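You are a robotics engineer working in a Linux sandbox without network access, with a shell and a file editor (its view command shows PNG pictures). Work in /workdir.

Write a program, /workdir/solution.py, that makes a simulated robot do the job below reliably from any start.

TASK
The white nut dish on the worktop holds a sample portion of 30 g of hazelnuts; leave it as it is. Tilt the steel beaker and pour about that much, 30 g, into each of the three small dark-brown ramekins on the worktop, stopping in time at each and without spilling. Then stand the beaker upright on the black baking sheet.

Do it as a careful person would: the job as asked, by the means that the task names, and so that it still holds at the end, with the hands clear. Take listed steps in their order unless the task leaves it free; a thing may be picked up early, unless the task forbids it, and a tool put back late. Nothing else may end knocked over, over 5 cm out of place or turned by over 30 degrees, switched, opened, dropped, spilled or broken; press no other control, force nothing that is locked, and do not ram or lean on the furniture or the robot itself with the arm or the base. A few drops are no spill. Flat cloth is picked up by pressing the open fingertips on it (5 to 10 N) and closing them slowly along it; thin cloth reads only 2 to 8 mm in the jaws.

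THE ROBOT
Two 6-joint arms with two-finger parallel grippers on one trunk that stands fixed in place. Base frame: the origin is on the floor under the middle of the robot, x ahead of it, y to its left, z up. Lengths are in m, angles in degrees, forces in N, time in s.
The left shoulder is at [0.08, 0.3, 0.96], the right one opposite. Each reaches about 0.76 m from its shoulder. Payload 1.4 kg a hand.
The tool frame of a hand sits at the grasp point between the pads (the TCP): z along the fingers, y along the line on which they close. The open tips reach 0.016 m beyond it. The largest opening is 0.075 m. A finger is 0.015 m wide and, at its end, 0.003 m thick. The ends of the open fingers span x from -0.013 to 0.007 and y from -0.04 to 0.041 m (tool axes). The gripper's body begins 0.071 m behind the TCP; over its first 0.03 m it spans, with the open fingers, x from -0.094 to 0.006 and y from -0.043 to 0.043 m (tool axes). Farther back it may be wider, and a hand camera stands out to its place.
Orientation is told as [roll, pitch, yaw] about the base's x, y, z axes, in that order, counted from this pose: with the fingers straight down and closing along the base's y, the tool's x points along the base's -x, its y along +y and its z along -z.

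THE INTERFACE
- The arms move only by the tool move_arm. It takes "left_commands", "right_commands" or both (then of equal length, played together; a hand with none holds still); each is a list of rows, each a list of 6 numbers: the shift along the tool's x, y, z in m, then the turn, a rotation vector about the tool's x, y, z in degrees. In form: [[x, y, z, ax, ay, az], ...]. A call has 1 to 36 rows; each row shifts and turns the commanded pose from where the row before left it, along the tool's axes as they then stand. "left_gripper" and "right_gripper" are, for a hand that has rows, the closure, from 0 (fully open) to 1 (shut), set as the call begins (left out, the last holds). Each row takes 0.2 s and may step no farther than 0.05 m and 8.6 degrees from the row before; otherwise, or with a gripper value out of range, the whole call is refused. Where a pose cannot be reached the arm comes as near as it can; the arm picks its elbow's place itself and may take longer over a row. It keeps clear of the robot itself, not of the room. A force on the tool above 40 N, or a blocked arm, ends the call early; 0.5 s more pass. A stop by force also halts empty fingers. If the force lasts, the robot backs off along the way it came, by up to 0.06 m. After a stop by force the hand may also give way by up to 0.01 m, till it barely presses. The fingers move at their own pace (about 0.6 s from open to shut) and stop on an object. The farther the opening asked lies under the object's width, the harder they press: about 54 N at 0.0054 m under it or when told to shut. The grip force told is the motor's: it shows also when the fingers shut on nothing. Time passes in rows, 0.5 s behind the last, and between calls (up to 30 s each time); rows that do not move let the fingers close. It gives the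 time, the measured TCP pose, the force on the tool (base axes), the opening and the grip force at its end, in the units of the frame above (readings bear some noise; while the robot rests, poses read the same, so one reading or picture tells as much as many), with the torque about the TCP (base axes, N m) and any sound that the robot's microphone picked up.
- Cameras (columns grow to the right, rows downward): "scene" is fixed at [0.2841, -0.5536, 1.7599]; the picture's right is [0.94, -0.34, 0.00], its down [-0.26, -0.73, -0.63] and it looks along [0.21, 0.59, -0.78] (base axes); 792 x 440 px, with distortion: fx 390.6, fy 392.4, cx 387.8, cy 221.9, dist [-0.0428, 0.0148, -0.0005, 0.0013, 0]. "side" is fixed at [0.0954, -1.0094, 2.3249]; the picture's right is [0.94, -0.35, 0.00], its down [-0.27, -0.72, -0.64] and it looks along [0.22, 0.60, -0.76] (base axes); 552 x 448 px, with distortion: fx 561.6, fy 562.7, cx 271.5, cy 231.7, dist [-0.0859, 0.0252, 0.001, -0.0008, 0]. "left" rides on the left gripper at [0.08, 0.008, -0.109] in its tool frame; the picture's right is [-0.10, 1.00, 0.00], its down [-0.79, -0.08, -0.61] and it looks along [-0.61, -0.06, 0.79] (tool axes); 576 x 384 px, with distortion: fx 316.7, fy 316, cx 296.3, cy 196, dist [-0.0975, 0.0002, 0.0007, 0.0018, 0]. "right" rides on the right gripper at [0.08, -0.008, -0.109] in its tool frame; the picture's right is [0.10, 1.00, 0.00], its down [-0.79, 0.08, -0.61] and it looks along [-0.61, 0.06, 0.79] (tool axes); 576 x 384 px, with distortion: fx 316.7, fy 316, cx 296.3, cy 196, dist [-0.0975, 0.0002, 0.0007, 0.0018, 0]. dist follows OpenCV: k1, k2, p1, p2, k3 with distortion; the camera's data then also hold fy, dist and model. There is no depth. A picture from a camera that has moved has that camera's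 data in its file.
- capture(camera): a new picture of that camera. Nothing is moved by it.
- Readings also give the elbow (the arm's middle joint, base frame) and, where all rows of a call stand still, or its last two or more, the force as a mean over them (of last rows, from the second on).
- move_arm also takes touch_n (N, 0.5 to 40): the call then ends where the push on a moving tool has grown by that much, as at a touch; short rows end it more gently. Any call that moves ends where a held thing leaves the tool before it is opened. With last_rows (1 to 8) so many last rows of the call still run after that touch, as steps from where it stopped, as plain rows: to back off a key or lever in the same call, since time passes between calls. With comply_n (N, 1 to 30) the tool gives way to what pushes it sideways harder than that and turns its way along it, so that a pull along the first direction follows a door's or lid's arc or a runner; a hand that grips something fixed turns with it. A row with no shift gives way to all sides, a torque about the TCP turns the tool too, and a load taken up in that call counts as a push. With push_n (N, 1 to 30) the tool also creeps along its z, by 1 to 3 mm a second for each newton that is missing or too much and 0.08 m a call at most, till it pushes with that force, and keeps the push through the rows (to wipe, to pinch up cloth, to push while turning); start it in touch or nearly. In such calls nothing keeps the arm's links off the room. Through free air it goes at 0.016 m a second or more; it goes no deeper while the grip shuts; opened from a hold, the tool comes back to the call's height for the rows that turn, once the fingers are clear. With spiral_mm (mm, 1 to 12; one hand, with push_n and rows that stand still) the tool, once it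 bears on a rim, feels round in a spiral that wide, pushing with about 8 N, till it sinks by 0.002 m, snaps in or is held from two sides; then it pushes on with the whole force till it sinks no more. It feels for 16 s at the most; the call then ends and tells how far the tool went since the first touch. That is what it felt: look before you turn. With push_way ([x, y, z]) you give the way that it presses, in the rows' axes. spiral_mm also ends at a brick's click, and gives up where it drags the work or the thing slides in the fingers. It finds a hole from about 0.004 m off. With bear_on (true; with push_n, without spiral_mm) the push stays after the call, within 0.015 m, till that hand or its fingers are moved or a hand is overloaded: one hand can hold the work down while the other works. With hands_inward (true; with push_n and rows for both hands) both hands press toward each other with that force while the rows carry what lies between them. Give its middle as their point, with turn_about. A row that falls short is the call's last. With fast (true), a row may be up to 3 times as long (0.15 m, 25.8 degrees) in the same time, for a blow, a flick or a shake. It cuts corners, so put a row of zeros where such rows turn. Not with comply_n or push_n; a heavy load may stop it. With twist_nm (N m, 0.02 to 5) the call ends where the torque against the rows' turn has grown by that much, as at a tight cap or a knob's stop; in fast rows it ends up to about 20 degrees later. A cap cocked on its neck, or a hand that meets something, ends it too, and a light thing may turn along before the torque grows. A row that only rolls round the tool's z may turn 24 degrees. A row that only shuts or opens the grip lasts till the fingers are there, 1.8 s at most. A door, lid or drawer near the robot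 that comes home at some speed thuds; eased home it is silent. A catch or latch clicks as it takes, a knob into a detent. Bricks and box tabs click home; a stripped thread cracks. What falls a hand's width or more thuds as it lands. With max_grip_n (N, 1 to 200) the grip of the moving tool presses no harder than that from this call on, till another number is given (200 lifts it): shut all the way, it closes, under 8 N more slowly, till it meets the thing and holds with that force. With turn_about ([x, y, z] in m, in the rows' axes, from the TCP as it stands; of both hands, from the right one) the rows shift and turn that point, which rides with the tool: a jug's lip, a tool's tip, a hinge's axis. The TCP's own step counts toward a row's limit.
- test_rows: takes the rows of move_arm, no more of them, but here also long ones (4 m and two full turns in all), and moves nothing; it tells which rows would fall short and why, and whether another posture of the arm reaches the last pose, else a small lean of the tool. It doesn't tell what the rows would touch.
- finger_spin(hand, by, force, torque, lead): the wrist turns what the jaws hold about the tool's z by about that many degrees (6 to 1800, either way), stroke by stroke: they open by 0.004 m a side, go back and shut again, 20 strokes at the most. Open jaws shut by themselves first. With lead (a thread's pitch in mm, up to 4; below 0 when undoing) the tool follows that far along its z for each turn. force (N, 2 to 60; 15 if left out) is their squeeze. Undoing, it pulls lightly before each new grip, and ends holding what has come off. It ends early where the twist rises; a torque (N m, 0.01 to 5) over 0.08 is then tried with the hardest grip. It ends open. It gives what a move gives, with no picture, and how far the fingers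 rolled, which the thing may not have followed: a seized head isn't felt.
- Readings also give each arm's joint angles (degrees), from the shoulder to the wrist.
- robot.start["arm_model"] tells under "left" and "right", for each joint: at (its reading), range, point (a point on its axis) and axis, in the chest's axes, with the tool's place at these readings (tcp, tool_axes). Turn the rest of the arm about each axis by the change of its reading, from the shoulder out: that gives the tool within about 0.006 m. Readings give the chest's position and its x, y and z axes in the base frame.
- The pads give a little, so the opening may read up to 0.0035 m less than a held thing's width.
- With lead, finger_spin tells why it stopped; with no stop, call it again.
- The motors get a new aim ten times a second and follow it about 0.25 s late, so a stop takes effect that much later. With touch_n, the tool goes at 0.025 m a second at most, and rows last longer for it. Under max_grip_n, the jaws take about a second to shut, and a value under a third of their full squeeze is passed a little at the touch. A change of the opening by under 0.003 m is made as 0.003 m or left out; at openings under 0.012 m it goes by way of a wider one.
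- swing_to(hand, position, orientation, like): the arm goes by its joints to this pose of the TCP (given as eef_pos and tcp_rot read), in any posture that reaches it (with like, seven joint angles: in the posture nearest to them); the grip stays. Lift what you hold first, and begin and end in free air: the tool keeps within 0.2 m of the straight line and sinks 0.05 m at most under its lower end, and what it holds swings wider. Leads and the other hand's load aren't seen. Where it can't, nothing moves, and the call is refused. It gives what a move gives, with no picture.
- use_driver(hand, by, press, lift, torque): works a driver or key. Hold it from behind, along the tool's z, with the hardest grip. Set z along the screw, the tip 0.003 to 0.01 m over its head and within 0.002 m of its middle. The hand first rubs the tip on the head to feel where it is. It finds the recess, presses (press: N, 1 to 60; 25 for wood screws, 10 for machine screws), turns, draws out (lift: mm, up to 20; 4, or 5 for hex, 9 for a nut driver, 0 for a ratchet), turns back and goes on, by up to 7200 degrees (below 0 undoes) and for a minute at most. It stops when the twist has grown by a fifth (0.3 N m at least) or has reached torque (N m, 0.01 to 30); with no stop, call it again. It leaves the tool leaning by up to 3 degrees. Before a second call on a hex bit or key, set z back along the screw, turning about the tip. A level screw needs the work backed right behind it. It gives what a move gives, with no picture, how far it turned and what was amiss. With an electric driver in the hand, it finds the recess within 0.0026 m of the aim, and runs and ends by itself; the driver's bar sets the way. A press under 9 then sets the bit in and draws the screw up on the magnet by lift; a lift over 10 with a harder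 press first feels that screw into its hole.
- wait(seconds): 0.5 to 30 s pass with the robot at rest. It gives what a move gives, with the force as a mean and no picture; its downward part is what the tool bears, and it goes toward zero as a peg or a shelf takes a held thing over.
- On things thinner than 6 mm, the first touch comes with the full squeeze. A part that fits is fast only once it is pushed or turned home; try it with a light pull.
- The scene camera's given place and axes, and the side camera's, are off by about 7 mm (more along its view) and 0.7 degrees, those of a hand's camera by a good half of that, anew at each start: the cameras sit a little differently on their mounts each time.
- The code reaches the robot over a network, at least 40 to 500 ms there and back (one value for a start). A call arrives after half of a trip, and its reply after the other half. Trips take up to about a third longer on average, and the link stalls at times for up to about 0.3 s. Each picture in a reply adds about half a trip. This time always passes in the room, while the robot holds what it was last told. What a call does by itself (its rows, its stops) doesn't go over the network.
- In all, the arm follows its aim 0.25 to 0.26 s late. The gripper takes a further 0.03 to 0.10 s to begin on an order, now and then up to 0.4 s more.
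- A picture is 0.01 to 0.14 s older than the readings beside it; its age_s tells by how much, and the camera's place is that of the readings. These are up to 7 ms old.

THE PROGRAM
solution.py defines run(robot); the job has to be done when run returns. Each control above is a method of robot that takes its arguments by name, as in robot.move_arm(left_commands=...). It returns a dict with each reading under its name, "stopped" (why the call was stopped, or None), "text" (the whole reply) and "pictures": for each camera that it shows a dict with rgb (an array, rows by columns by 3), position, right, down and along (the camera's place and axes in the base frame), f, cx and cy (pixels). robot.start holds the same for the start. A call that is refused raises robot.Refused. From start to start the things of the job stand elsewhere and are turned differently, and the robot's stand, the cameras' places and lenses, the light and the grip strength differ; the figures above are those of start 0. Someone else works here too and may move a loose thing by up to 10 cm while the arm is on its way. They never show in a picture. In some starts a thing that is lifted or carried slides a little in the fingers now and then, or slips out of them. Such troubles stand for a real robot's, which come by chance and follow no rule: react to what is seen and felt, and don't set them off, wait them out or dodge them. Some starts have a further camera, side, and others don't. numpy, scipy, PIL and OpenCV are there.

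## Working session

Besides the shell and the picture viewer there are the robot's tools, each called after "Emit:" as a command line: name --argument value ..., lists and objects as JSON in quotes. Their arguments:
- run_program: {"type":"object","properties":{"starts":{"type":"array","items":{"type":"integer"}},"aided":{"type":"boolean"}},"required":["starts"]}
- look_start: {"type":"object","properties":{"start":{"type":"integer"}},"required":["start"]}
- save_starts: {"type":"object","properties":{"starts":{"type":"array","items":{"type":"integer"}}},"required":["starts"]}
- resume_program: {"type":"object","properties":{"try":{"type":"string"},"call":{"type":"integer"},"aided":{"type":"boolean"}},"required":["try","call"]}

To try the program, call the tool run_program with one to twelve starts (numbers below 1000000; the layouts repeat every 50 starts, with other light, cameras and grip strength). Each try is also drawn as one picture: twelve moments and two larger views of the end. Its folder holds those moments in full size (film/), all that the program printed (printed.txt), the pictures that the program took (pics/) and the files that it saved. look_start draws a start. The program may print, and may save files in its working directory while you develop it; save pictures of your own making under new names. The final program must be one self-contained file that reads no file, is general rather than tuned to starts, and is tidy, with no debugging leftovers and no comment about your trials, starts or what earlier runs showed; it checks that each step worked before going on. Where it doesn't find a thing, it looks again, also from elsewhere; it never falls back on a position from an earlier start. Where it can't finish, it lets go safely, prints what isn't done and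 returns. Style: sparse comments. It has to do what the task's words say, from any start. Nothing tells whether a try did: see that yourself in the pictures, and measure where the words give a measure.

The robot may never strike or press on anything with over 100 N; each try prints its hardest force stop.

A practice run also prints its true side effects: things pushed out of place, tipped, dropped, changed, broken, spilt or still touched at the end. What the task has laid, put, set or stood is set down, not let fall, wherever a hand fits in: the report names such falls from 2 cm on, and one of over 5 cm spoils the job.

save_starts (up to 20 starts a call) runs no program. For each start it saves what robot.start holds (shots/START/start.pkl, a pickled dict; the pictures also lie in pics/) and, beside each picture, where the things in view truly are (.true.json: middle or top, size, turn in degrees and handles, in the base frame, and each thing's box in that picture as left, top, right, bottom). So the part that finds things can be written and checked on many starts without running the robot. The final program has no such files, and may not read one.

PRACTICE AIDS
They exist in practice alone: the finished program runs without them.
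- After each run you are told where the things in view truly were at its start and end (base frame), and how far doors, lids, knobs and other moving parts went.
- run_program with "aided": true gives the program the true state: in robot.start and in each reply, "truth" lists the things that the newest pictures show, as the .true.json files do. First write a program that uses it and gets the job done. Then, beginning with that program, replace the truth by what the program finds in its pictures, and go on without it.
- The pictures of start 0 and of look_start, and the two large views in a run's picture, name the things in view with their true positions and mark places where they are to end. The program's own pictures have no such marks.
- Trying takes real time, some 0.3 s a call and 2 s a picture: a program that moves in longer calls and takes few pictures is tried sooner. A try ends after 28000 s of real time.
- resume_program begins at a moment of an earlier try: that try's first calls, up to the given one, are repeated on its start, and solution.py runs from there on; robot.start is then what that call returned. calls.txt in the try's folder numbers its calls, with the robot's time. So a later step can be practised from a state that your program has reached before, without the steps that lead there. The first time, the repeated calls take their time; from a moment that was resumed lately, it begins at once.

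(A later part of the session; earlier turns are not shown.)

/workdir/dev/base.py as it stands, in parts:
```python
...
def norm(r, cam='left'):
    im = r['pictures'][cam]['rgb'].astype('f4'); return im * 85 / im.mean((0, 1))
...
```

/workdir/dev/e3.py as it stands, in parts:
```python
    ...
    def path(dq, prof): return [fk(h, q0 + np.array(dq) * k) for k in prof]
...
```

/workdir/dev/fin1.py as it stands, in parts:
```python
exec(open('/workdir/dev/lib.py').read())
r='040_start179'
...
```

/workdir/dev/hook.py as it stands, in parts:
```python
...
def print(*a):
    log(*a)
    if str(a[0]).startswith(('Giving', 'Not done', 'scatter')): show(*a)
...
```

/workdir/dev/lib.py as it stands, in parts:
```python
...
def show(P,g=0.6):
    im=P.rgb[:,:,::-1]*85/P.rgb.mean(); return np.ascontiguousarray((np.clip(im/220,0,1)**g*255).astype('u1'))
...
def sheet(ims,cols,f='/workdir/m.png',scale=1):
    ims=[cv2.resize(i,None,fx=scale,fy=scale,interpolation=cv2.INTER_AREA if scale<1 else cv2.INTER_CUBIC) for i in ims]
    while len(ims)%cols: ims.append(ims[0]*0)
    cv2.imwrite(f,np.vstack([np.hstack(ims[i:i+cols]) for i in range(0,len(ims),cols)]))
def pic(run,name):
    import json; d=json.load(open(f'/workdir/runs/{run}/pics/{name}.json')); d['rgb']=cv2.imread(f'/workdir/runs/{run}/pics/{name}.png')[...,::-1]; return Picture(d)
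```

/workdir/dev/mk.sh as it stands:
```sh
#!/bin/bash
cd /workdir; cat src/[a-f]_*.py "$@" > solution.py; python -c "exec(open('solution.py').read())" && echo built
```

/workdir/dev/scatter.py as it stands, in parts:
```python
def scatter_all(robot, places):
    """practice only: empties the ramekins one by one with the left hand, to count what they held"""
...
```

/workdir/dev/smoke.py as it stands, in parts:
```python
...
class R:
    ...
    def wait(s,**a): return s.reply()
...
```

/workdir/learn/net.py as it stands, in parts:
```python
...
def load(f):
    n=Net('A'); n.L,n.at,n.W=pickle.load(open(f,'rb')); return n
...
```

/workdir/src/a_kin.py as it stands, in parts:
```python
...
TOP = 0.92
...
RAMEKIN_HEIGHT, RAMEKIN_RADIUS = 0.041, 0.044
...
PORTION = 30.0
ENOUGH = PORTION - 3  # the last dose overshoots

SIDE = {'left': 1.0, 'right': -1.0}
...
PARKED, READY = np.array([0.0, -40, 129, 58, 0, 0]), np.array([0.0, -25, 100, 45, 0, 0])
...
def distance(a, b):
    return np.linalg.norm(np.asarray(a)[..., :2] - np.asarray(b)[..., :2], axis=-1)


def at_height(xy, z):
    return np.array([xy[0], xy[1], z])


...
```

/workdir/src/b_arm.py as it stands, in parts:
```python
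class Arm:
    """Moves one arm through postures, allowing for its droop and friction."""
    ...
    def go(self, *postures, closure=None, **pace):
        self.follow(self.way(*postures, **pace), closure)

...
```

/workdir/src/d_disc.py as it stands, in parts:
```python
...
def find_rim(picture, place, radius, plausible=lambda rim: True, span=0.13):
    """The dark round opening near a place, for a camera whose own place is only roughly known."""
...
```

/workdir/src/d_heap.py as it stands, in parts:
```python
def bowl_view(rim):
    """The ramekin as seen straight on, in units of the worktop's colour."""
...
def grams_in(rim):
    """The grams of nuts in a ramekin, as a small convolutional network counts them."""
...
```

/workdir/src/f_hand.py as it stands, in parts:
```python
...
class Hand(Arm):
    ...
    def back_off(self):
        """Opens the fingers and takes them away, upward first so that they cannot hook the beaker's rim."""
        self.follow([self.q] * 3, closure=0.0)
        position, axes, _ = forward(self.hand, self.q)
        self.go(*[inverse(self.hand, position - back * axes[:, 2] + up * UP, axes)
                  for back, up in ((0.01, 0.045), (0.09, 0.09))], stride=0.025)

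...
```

View /workdir/m.png

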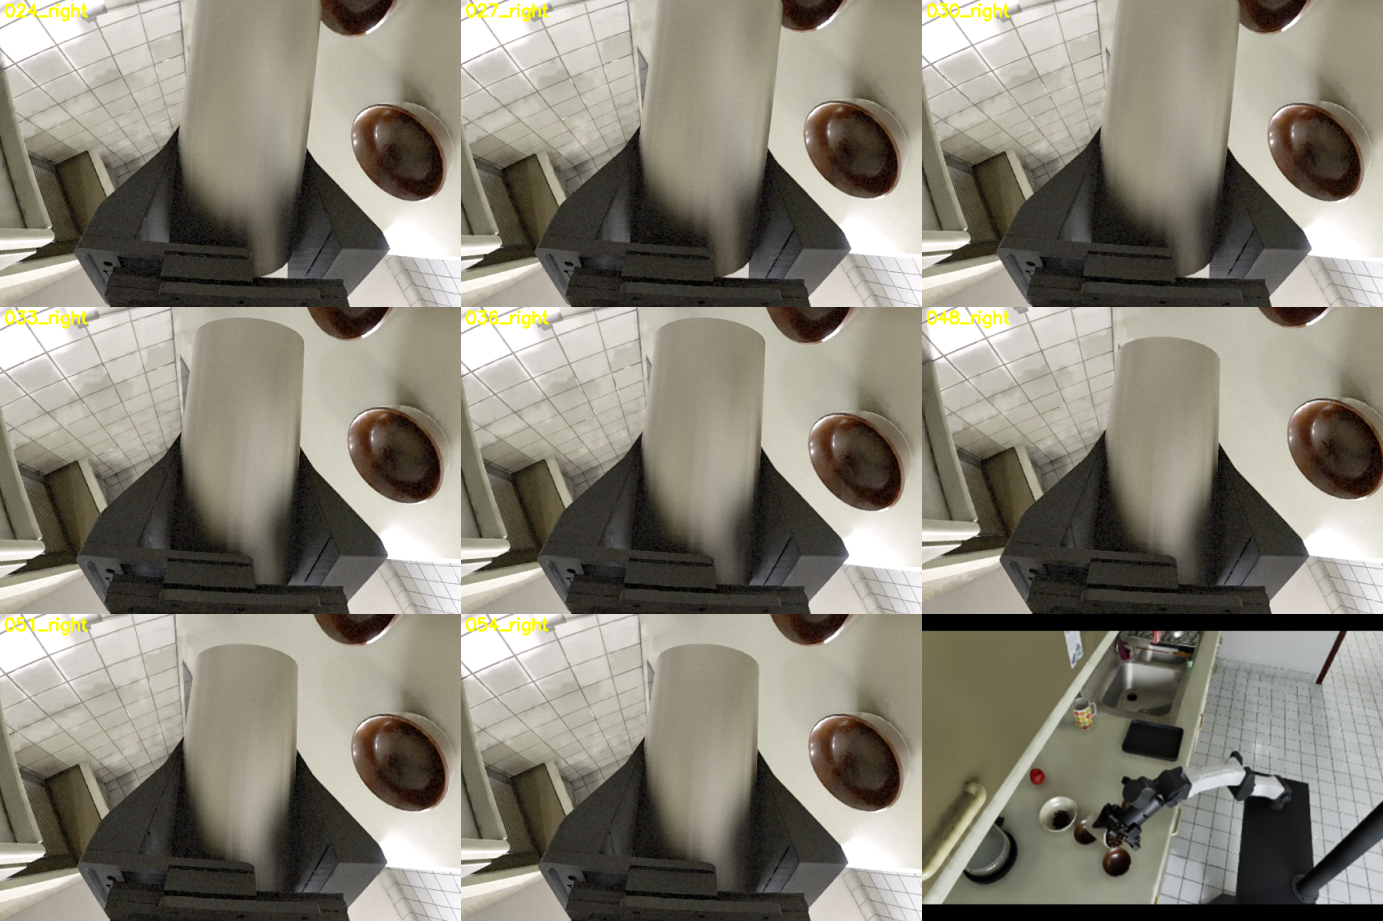

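View /workdir/runs/040_start179/film/02_59s.png

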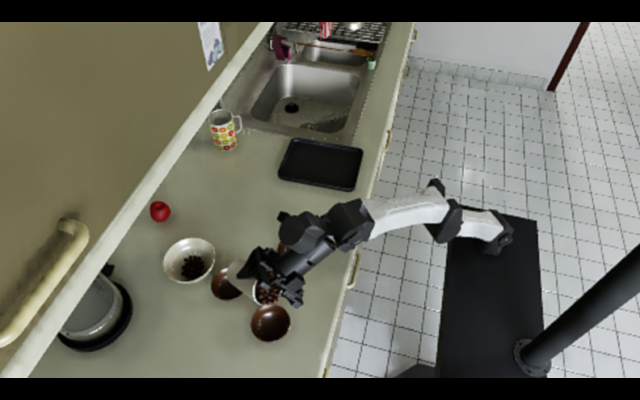

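```bash
cd /workdir && cat > dev/fin2.py <<'E'
exec(open('/workdir/dev/lib.py').read())
import os
from multiprocessing import Pool
R={140:[(0.46,0.104),(0.605,0.279),(0.658,0.127)],153:[(0.47,-0.025),(0.523,0.204),(0.617,0.026)],156:[(0.464,0.008),(0.427,0.244),(0.631,0.121)],
162:[(0.474,0.011),(0.608,0.223),(0.666,0.073)],167:[(0.416,0.054),(0.412,0.269),(0.565,0.139)],171:[(0.626,-0.015),(0.613,0.236),(0.658,0.12)],
174:[(0.503,-0.036),(0.568,0.186),(0.62,0.036)],179:[(0.567,-0.076),(0.56,0.126),(0.688,0.061)],183:[(0.492,-0.127),(0.498,0.122),(0.667,-0.037)],
186:[(0.551,0.067),(0.481,0.27),(0.678,0.152)],193:[(0.584,0.136),(0.672,0.299),(0.714,0.152)],200:[(0.523,0.042),(0.478,0.288),(0.646,0.105)]}
def job(s):
    r=f'040_start{s}'
    names=sorted(os.path.basename(f)[:-4] for f in glob.glob(f'/workdir/runs/{r}/pics/*.png') if 'left' in f or 'right' in f)
    import json
    out=[]
    for xy in R[s]:
        p=at_height(xy,TOP+RAMEKIN_HEIGHT); got=None
        for n in names[::-1]:
            d=json.load(open(f'/workdir/runs/{r}/pics/{n}.json')); e=np.array(d['position']); A=np.array([d['right'],d['down'],d['along']])
            v=A@(p-e); sg=SIDE[n.split('_')[1]]
            if abs(np.linalg.norm(v)-0.24)<0.05 and abs(-sg*v[0]/v[2]-0.63)<0.25 and abs(v[1]/v[2])<0.25:
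                P=pic(r,n); rim=find_rim(P,p,RAMEKIN_RADIUS)
                if rim is not None and distance(rim.place,p)<0.05:
                    got=(n,grams_in(rim),np.nan_to_num(bowl_view(rim))); break
        out.append(got)
    return out
with Pool(4) as p: res=p.map(job,list(R))
pickle.dump(dict(zip(R,res)),open('/workdir/dev/fin2.pkl','wb'))
ims=[]
for s,o in zip(R,res):
    for g in o:
        if g is None: ims.append(np.zeros((240,240,3),'u1')); continue
        im=np.ascontiguousarray((np.clip(g[2][...,::-1]/0.55,0,1)**0.6*255).astype('u1')); im=cv2.resize(im,(240,240),interpolation=cv2.INTER_CUBIC)
        cv2.putText(im,f'{s} {g[1]:.0f}',(3,15),0,0.5,(255,0,0),2); ims.append(im)
    print(s,[(g[0],round(g[1],1)) if g else None for g in o])
sheet(ims,6)
E
time python dev/fin2.py
```

```text
140 [('054_right', 31.5), ('149_left', 29.9), ('121_left', 29.8)]
153 [('186_right', 23.5), ('063_right', 31.9), ('233_right', 25.7)]
156 [('243_right', 30.0), ('162_right', 30.6), ('084_right', 26.9)]
162 [('053_right', 30.3), ('160_left', 31.3), ('136_left', 27.6)]
167 [('152_right', 28.2), ('044_right', 27.7), ('092_right', 25.6)]
171 [('108_left', 26.8), ('295_left', 27.7), ('323_left', 29.3)]
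174 [('120_right', 30.5), ('190_left', 27.3), ('084_right', 27.2)]
179 [('299_right', 29.5), ('152_left', 30.0), ('126_left', 29.0)]
183 [('129_right', 26.5), ('087_right', 29.5), ('059_right', 27.8)]
186 [('145_left', 28.1), ('280_left', 31.4), ('099_left', 28.7)]
193 [('223_left', 27.8), ('261_left', 29.4), ('204_left', 29.6)]
200 [('138_right', 30.0), ('197_left', 28.3), ('111_right', 28.3)]
real	0m4.796s
user	0m8.417s
sys	0m0.566s
```

View /workdir/m.png

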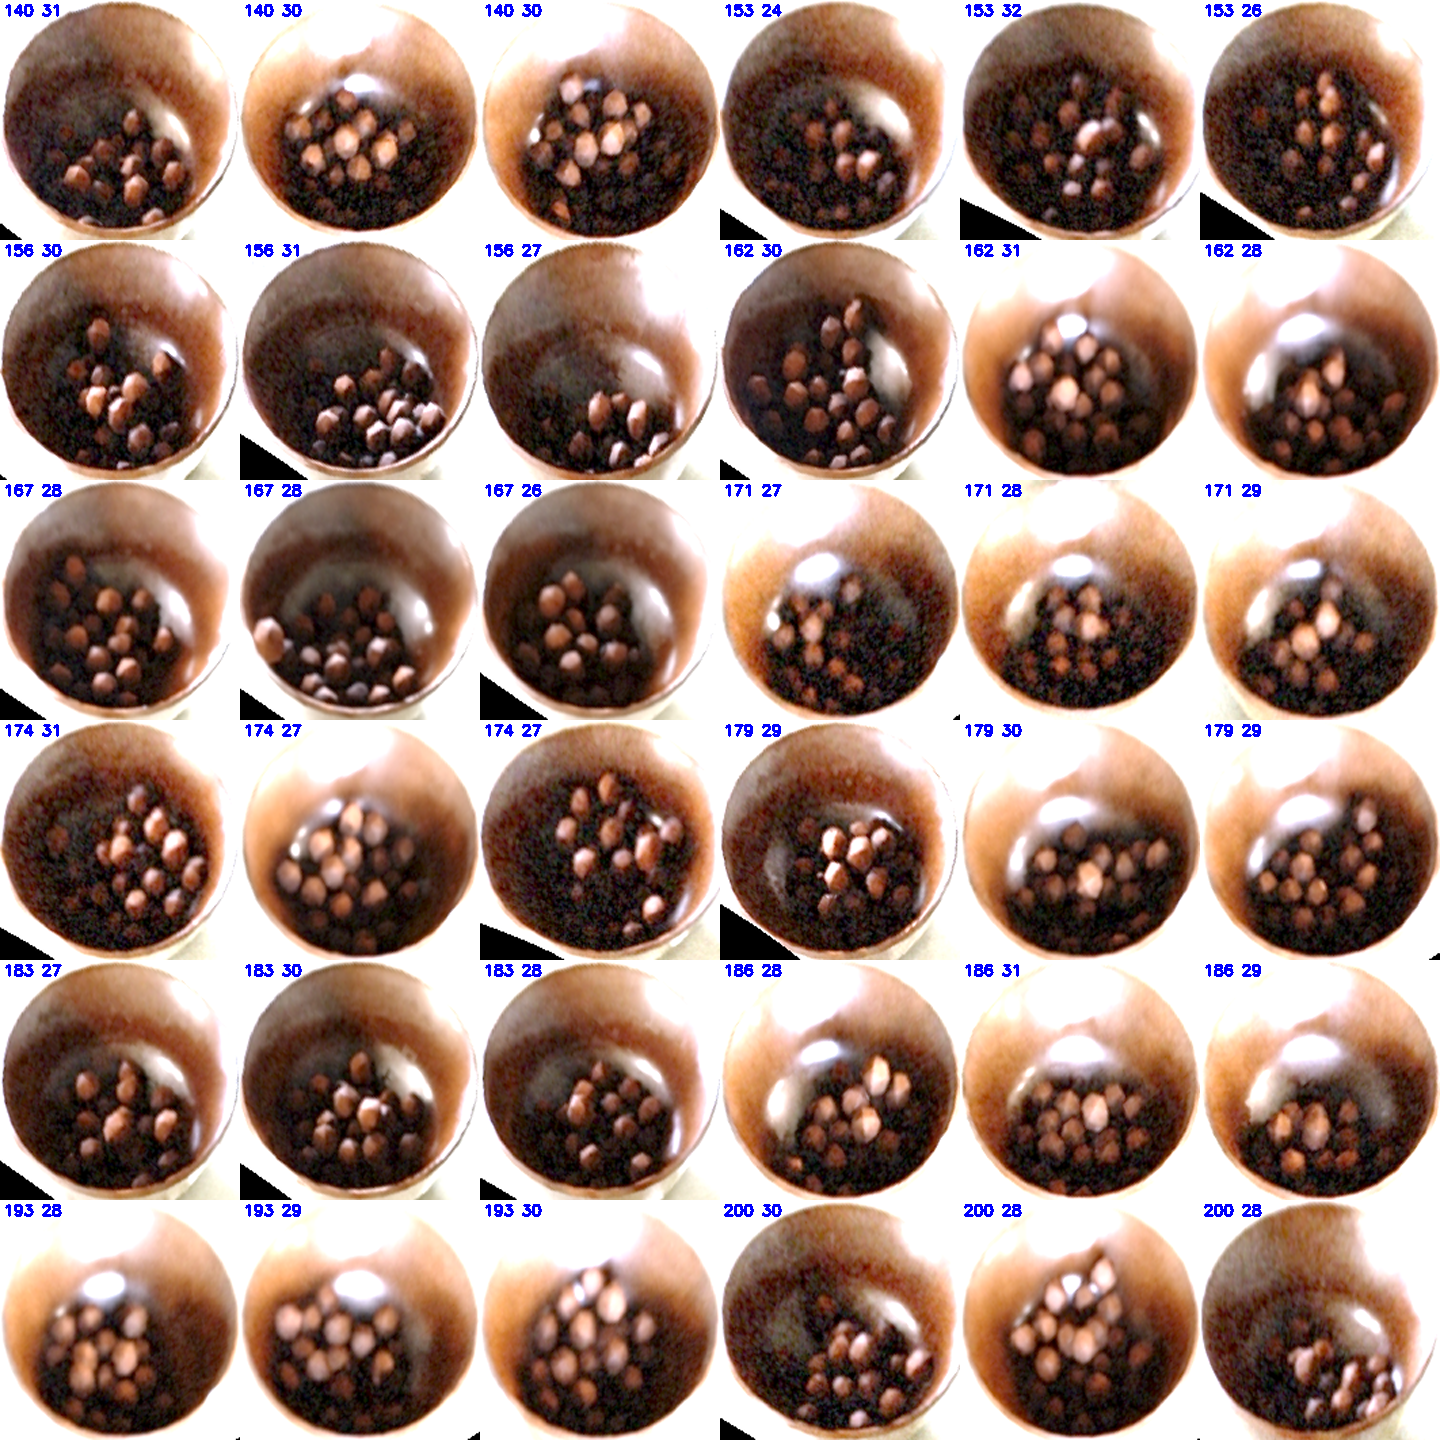

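```bash
cd /workdir && cat > dev/fin3.py <<'E'
exec(open('/workdir/dev/lib.py').read())
ims=[]
for s in [140,153,156,162,167,171,174,179,183,186,193,200]:
    f=sorted(glob.glob(f'/workdir/runs/040_start{s}/film/*.png'))[-1]
    im=cv2.imread(f)[22:378,40:460].copy(); cv2.putText(im,str(s),(5,22),0,0.8,(0,255,255),2); ims.append(im)
sheet(ims,4,scale=1.15)
E
python dev/fin3.py; cat dev/scatter.py; cat dev/w2.py | head -40; tail -2 runs/040_start153/calls.txt
```

```text
def scatter_all(robot, places):
    """practice only: empties the ramekins one by one with the left hand, to count what they held"""
    h = 'left'; A = Arm(robot, h); A.take(robot.last); A.restart()
    places = [np.array(p[:2]) for p in places]; x = min(p[0] for p in places) + 0.07
    order = sorted(range(len(places)), key=lambda k: np.hypot(*(places[k] - [.06, .3])))
    for n, k in enumerate(order):
        rim = at_height(places[k], TOP + RAMEKIN_HEIGHT)
        A.load = 0; A.go(READY, looking_posture(h, None, rim, 0.24), closure=0.55); robot.tag = 'grab%d' % k
        r = find_rim(A.picture(), rim, RAMEKIN_RADIUS)
        if r is None: print('scatter: not found', k); continue
        rim = r.place; hd = bearing(h, rim)
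        for pitch in (45, 40, 35, 30):
            R = hand_axes(hd, pitch); wall = rim + 0.04 * R[:, 1] - 0.008 * UP
            if joint_room(inverse(h, wall + .04 * UP, R)) > 0: break
        A.go(inverse(h, wall + .1 * UP, R), inverse(h, wall + .04 * UP, R)); A.settle(); A.go(inverse(h, wall, R), stride=.015); A.follow([A.q] * 3, closure=1.0)
        A.load = .15; held = A.opening
        try:
            A.go(inverse(h, wall + .14 * UP - .04 * R[:, 2], R), stride=.03)
            def at(y, p, roll, z=1.13): return inverse(h, np.array([x, y, z]), hand_axes(bearing(h, [x, y]), p, -roll))
            if n:
                y0 = (0.60, 0.26)[n - 1]
                A.go(at(y0, pitch - 15, 0), at(y0, pitch - 25, 45))
                A.go(at(y0 - .05, pitch - 32, 75), at(y0 - .13, pitch - 45, 110), at(y0 - .16, -17, 116), stride=.02, angle=6); A.follow([A.q] * 4)
                A.go(at(y0 - .16, 10, 0, 1.2))
            A.go(inverse(h, np.array([.06, .72, 1.14]), hand_axes(90, 40)))
            A.go(np.array([90, 20, 40, -55, 0, 0.])); A.go(np.array([90, 20, 70, 50, 0, 0.])); A.follow([A.q] * 3, closure=0.0)
            if n:
                A.load = 0; t = np.array([x, y0 - .13, TOP]); eye, cam = camera_mount(h)
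                for p in (110, 100, 90, 80, 70):
                    R = hand_axes(bearing(h, t), p); q = inverse(h, t - R @ (eye + .33 * unit(np.array([0, -.25, 1]) @ cam)), R)
                    if joint_room(q) > 0: break
                A.go(q); robot.tag = 'count%d' % k; robot.extra = t; A.picture()
        except Trouble as e: print('scatter', k, e)
        if not .001 < held < .02: print('scatter: bad grip', k, held)
def AFTER(spy, job):
    if not job.holder and job.ramekins is not None and not job.unfilled and spy.calls < 270:
        spy.tag = 'end'; spy.capture(camera='scene'); show('weighing', job.grams.round(1), job.grams.sum().round(1))
        job.left.leave(); scatter_all(spy, job.ramekins + job.shift)
211 461.2 s capture
212 466.1 s move_arm
```

View /workdir/m.png

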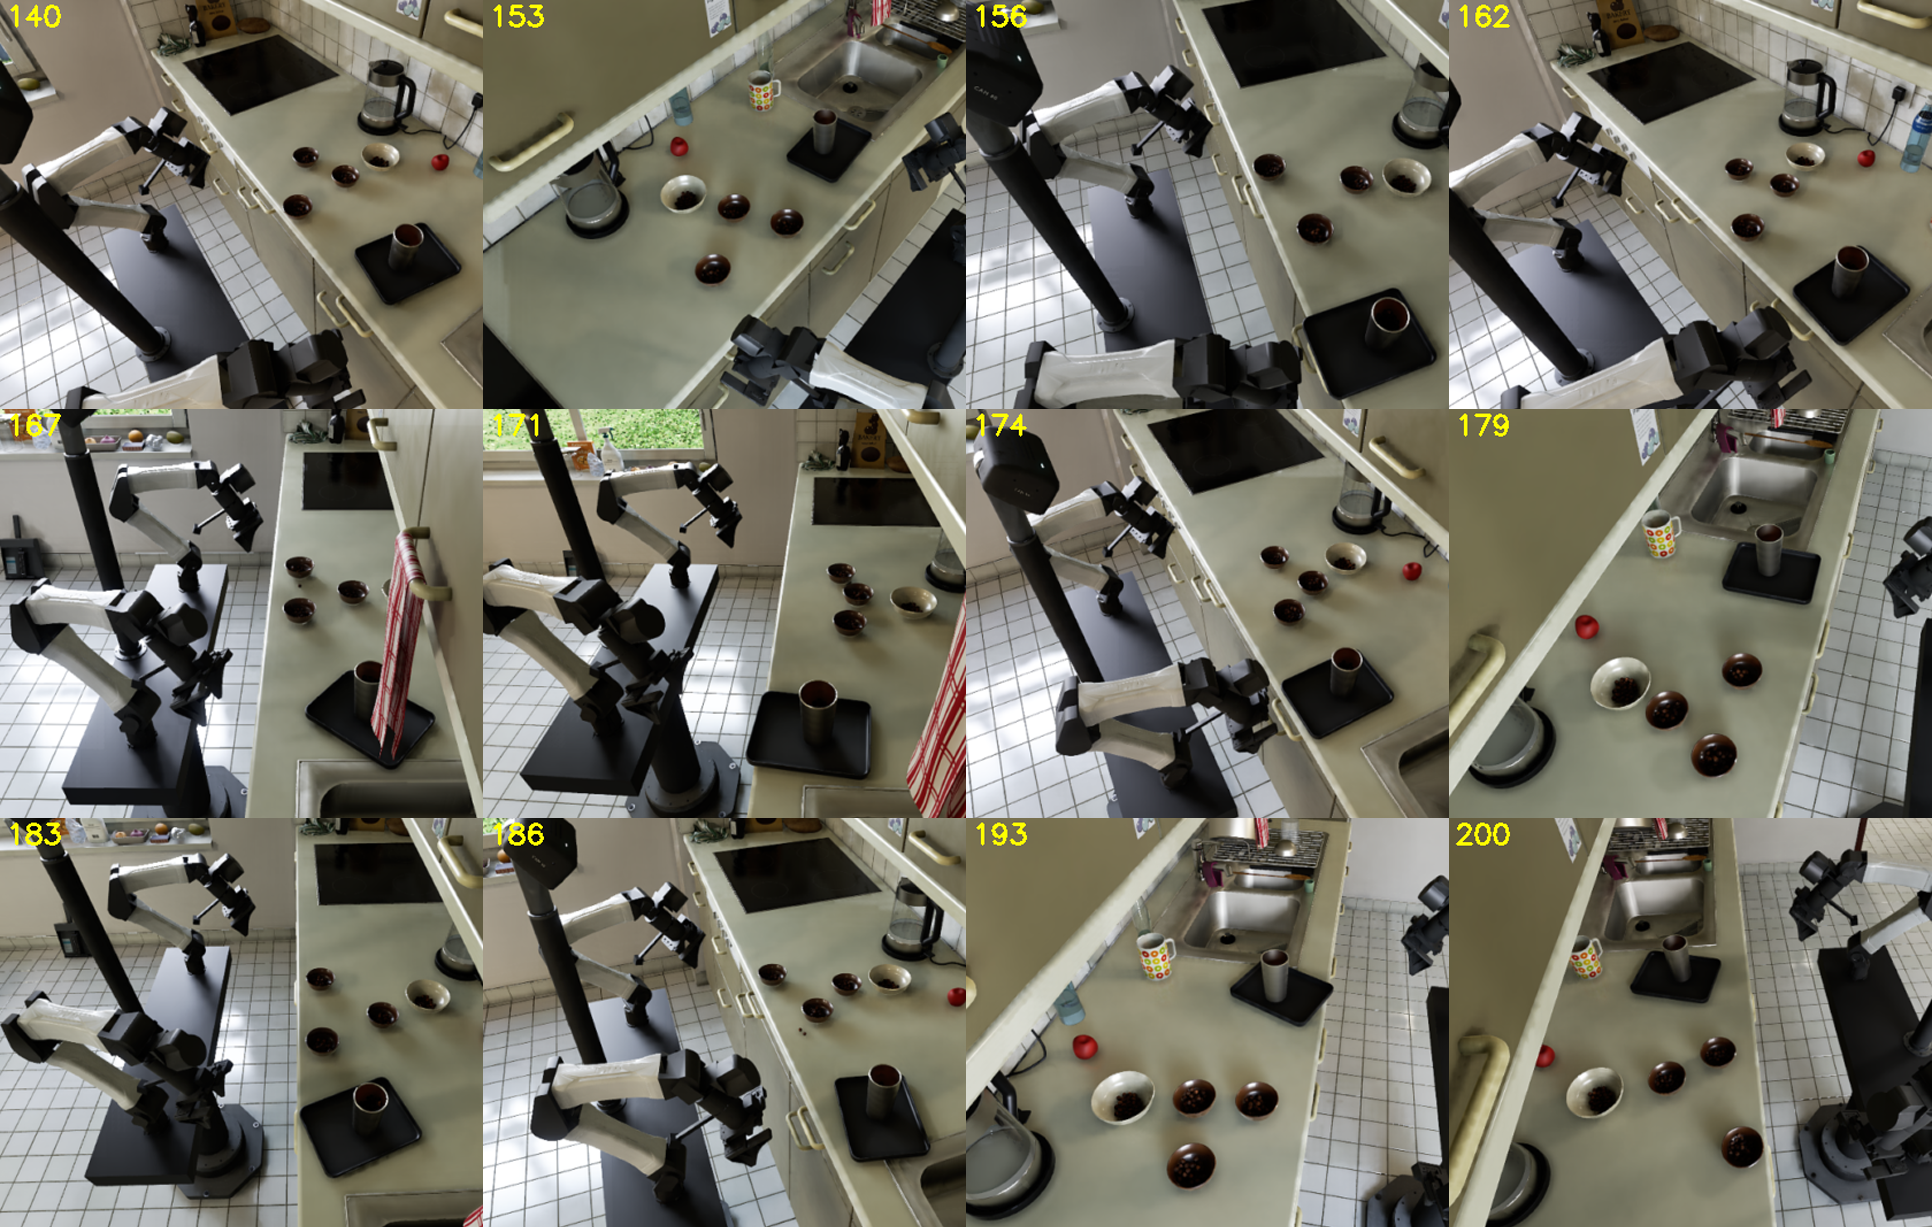

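```bash
cd /workdir && ls runs/040_start186/pics/*.png | xargs -n1 basename | sed 's/.png//' | tr '\n' ' '; cat > dev/fin4.py <<'E'
exec(open('/workdir/dev/lib.py').read())
import os
r='040_start186'
names=sorted(os.path.basename(f)[:-4] for f in glob.glob(f'/workdir/runs/{r}/pics/*left.png'))
names=[n for n in names if 95<=int(n[:3])<=175]
ims=[]
for n in names[:24]:
    P=pic(r,n); im=show(P); cv2.putText(im,n,(5,30),0,1,(255,0,0),2); ims.append(im)
sheet(ims,5,scale=0.6)
E
python dev/fin4.py
```

```text
000_left 000_right 000_scene 000_side 003_scene 004_side 008_right 015_right 025_right 027_right 035_right 039_scene 040_side 044_left 049_left 059_left 061_left 064_left 067_left 070_left 073_left 076_left 079_left 081_left 084_left 087_left 089_left 092_left 094_left 097_left 098_left 099_left 102_left 105_left 107_left 110_left 112_left 115_left 117_left 120_left 122_left 125_left 127_left 130_left 132_left 133_left 136_left 137_left 139_left 140_left 142_left 144_left 145_left 148_left 155_left 158_scene 159_side 162_left 165_left 174_left 176_left 178_left 181_left 183_left 185_left 188_left 190_left 192_left 195_left 197_left 199_left 200_left 203_left 204_left 207_left 213_left 217_scene 218_side 221_right 225_right 231_right 233_right 239_right 242_scene 243_side 246_left 249_left 258_left 260_left 262_left 263_left 264_left 266_left 267_left 268_left 270_left 271_left 272_left 275_left 276_left 278_left 280_left 283_left 290_left 293_scene 294_side 297_right 300_right 305_right 307_right 310_right 316_right 319_right 321_right 
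```

View /workdir/m.png

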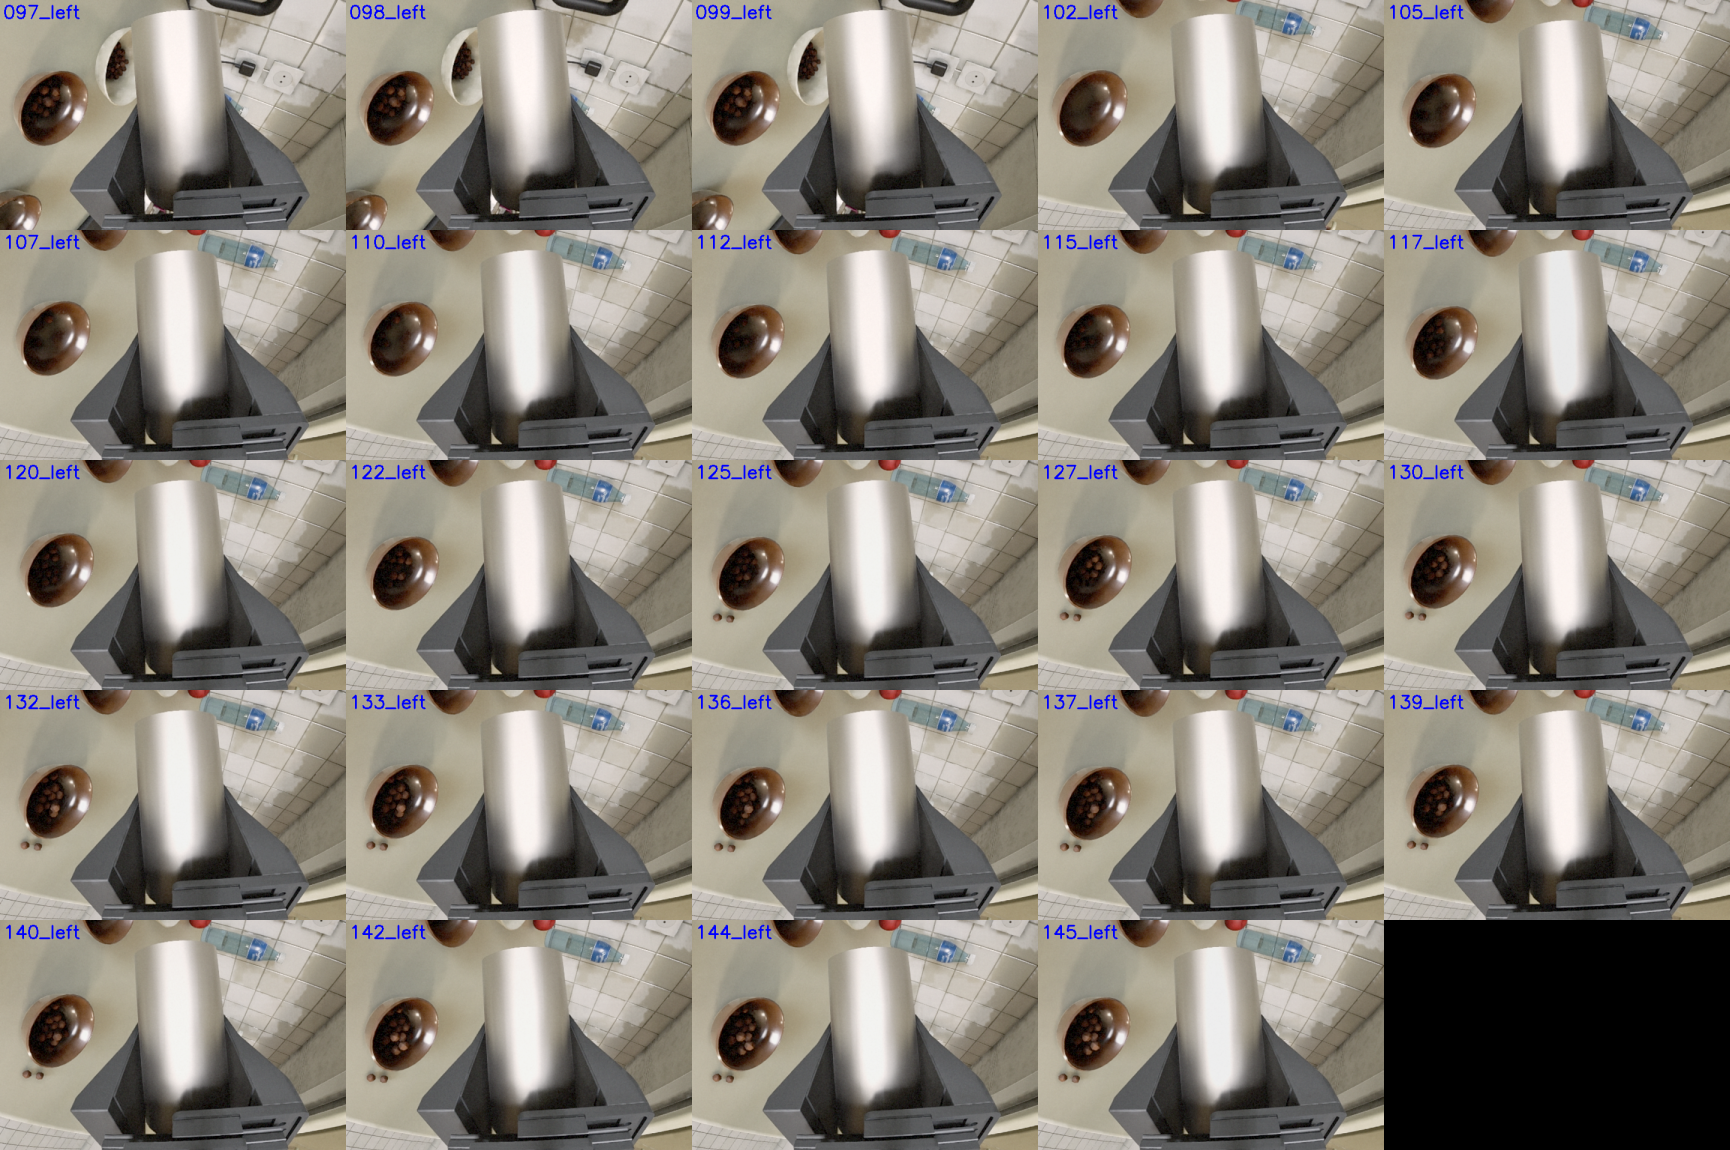

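```bash
cd /workdir && cat > dev/wone.py <<'E'


class Plain:
    def __init__(self, robot): self._r = robot; self.last = robot.start
    def __getattr__(self, n): return getattr(self._r, n)
def run(robot):
    r = Plain(robot); A = Arm(r, 'left'); A.go(READY); r.last = robot.wait(seconds=0.5)
    scatter_all(r, [PLACE]); robot.wait(seconds=2)
E
echo "PLACE = (0.47, -0.025)" > dev/place.py; dev/mk.sh dev/scatter.py dev/place.py dev/wone.py
```

```text
built
```

Emit:
resume_program --try "040_start153" --call 212

```text
start 153: the program ran to its end; ended at 507 s after 15 calls; force stops 0; side effects: ramekin broken; spilled 24 ml or g; something was spilt; picture: runs/041_start153/film.png
truly, at the start (base frame, m): steel beaker middle [0.581, -0.151, 0.983], turned 46.0 degrees; ramekin middle [0.47, -0.025, 0.941], turned -176.0 degrees; ramekin middle [0.523, 0.204, 0.941], turned 3.0 degrees; ramekin middle [0.617, 0.026, 0.941], turned -174.0 degrees; small baking sheet middle [0.563, -0.347, 0.93], turned 94.0 degrees; food box cupboard drawer middle [0.6, -0.265, 0.793], slid to 0.0 (shut 0.0, open 0.41); bowl cupboard drawer middle [0.599, 0.25, 0.792], slid to 0.0 (shut 0.0, open 0.41); front right hob knob middle [0.391, 0.66, 0.805], turned to -0.0 degrees (shut 0.0, open 240.0); back right hob knob middle [0.391, 0.735, 0.805], turned to -0.0 degrees (shut 0.0, open 240.0)
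truly, at the end (base frame, m): steel beaker middle [0.581, -0.338, 0.988], turned 25.0 degrees; ramekin middle [109.005, 8.496, -59.98], turned -23.0 degrees; ramekin middle [0.523, 0.204, 0.941], turned 3.0 degrees; ramekin middle [0.617, 0.026, 0.941], turned -174.0 degrees; small baking sheet middle [0.563, -0.347, 0.93], turned 94.0 degrees; back right hob knob middle [0.391, 0.735, 0.805], turned to -0.0 degrees (shut 0.0, open 240.0); front right hob knob middle [0.391, 0.66, 0.805], turned to -0.0 degrees (shut 0.0, open 240.0); food box cupboard drawer middle [0.6, -0.265, 0.793], slid to 0.0 (shut 0.0, open 0.41)
truly, parts that move: food box cupboard drawer slides from 0 (shut) to 410 (open) mm: 0 at the start, 0 to 0 on the way, 0 at the end; bowl cupboard drawer slides from 0 (shut) to 410 (open) mm: 0 at the start, 0 to 0 on the way, 0 at the end; front right hob knob turns from 0 (shut) to 240 (open) degrees: -0 at the start, -0 to -0 on the way, -0 at the end; back right hob knob turns from 0 (shut) to 240 (open) degrees: -0 at the start, -0 to -0 on the way, -0 at the end; lid turns from 0 (shut) to 82 (open) degrees: -0 at the start, -0 to -0 on the way, -0 at the end; switch turns from 0 (shut) to 14 (open) degrees: 0 at the start, 0 to 0 on the way, 0 at the end; lid turns from 0 (shut) to 82 (open) degrees: -0 at the start, -0 to -0 on the way, -0 at the end
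```

```bash
cd /workdir && dev/mk.sh && cmp solution.py old/solution_040.py && echo clean restored
```

```text
built
clean restored
```

```bash
cd /workdir && sed -i 's/^ENOUGH = PORTION - 3 /ENOUGH = PORTION - 2 /' src/a_kin.py && dev/mk.sh && diff solution.py old/solution_040.py; for r in 038 039 040; do for d in runs/${r}_start*; do tail -1 $d/calls.txt | awk '{printf "%d ", $2}'; done; echo; done
```

```text
built
16c16
< ENOUGH = PORTION - 2  # the last dose overshoots
---
> ENOUGH = PORTION - 3  # the last dose overshoots
695 417 359 462 664 352 274 257 471 236 
578 617 451 672 644 660 444 411 404 572 556 536 
311 466 449 362 255 563 425 567 228 511 532 351 
```

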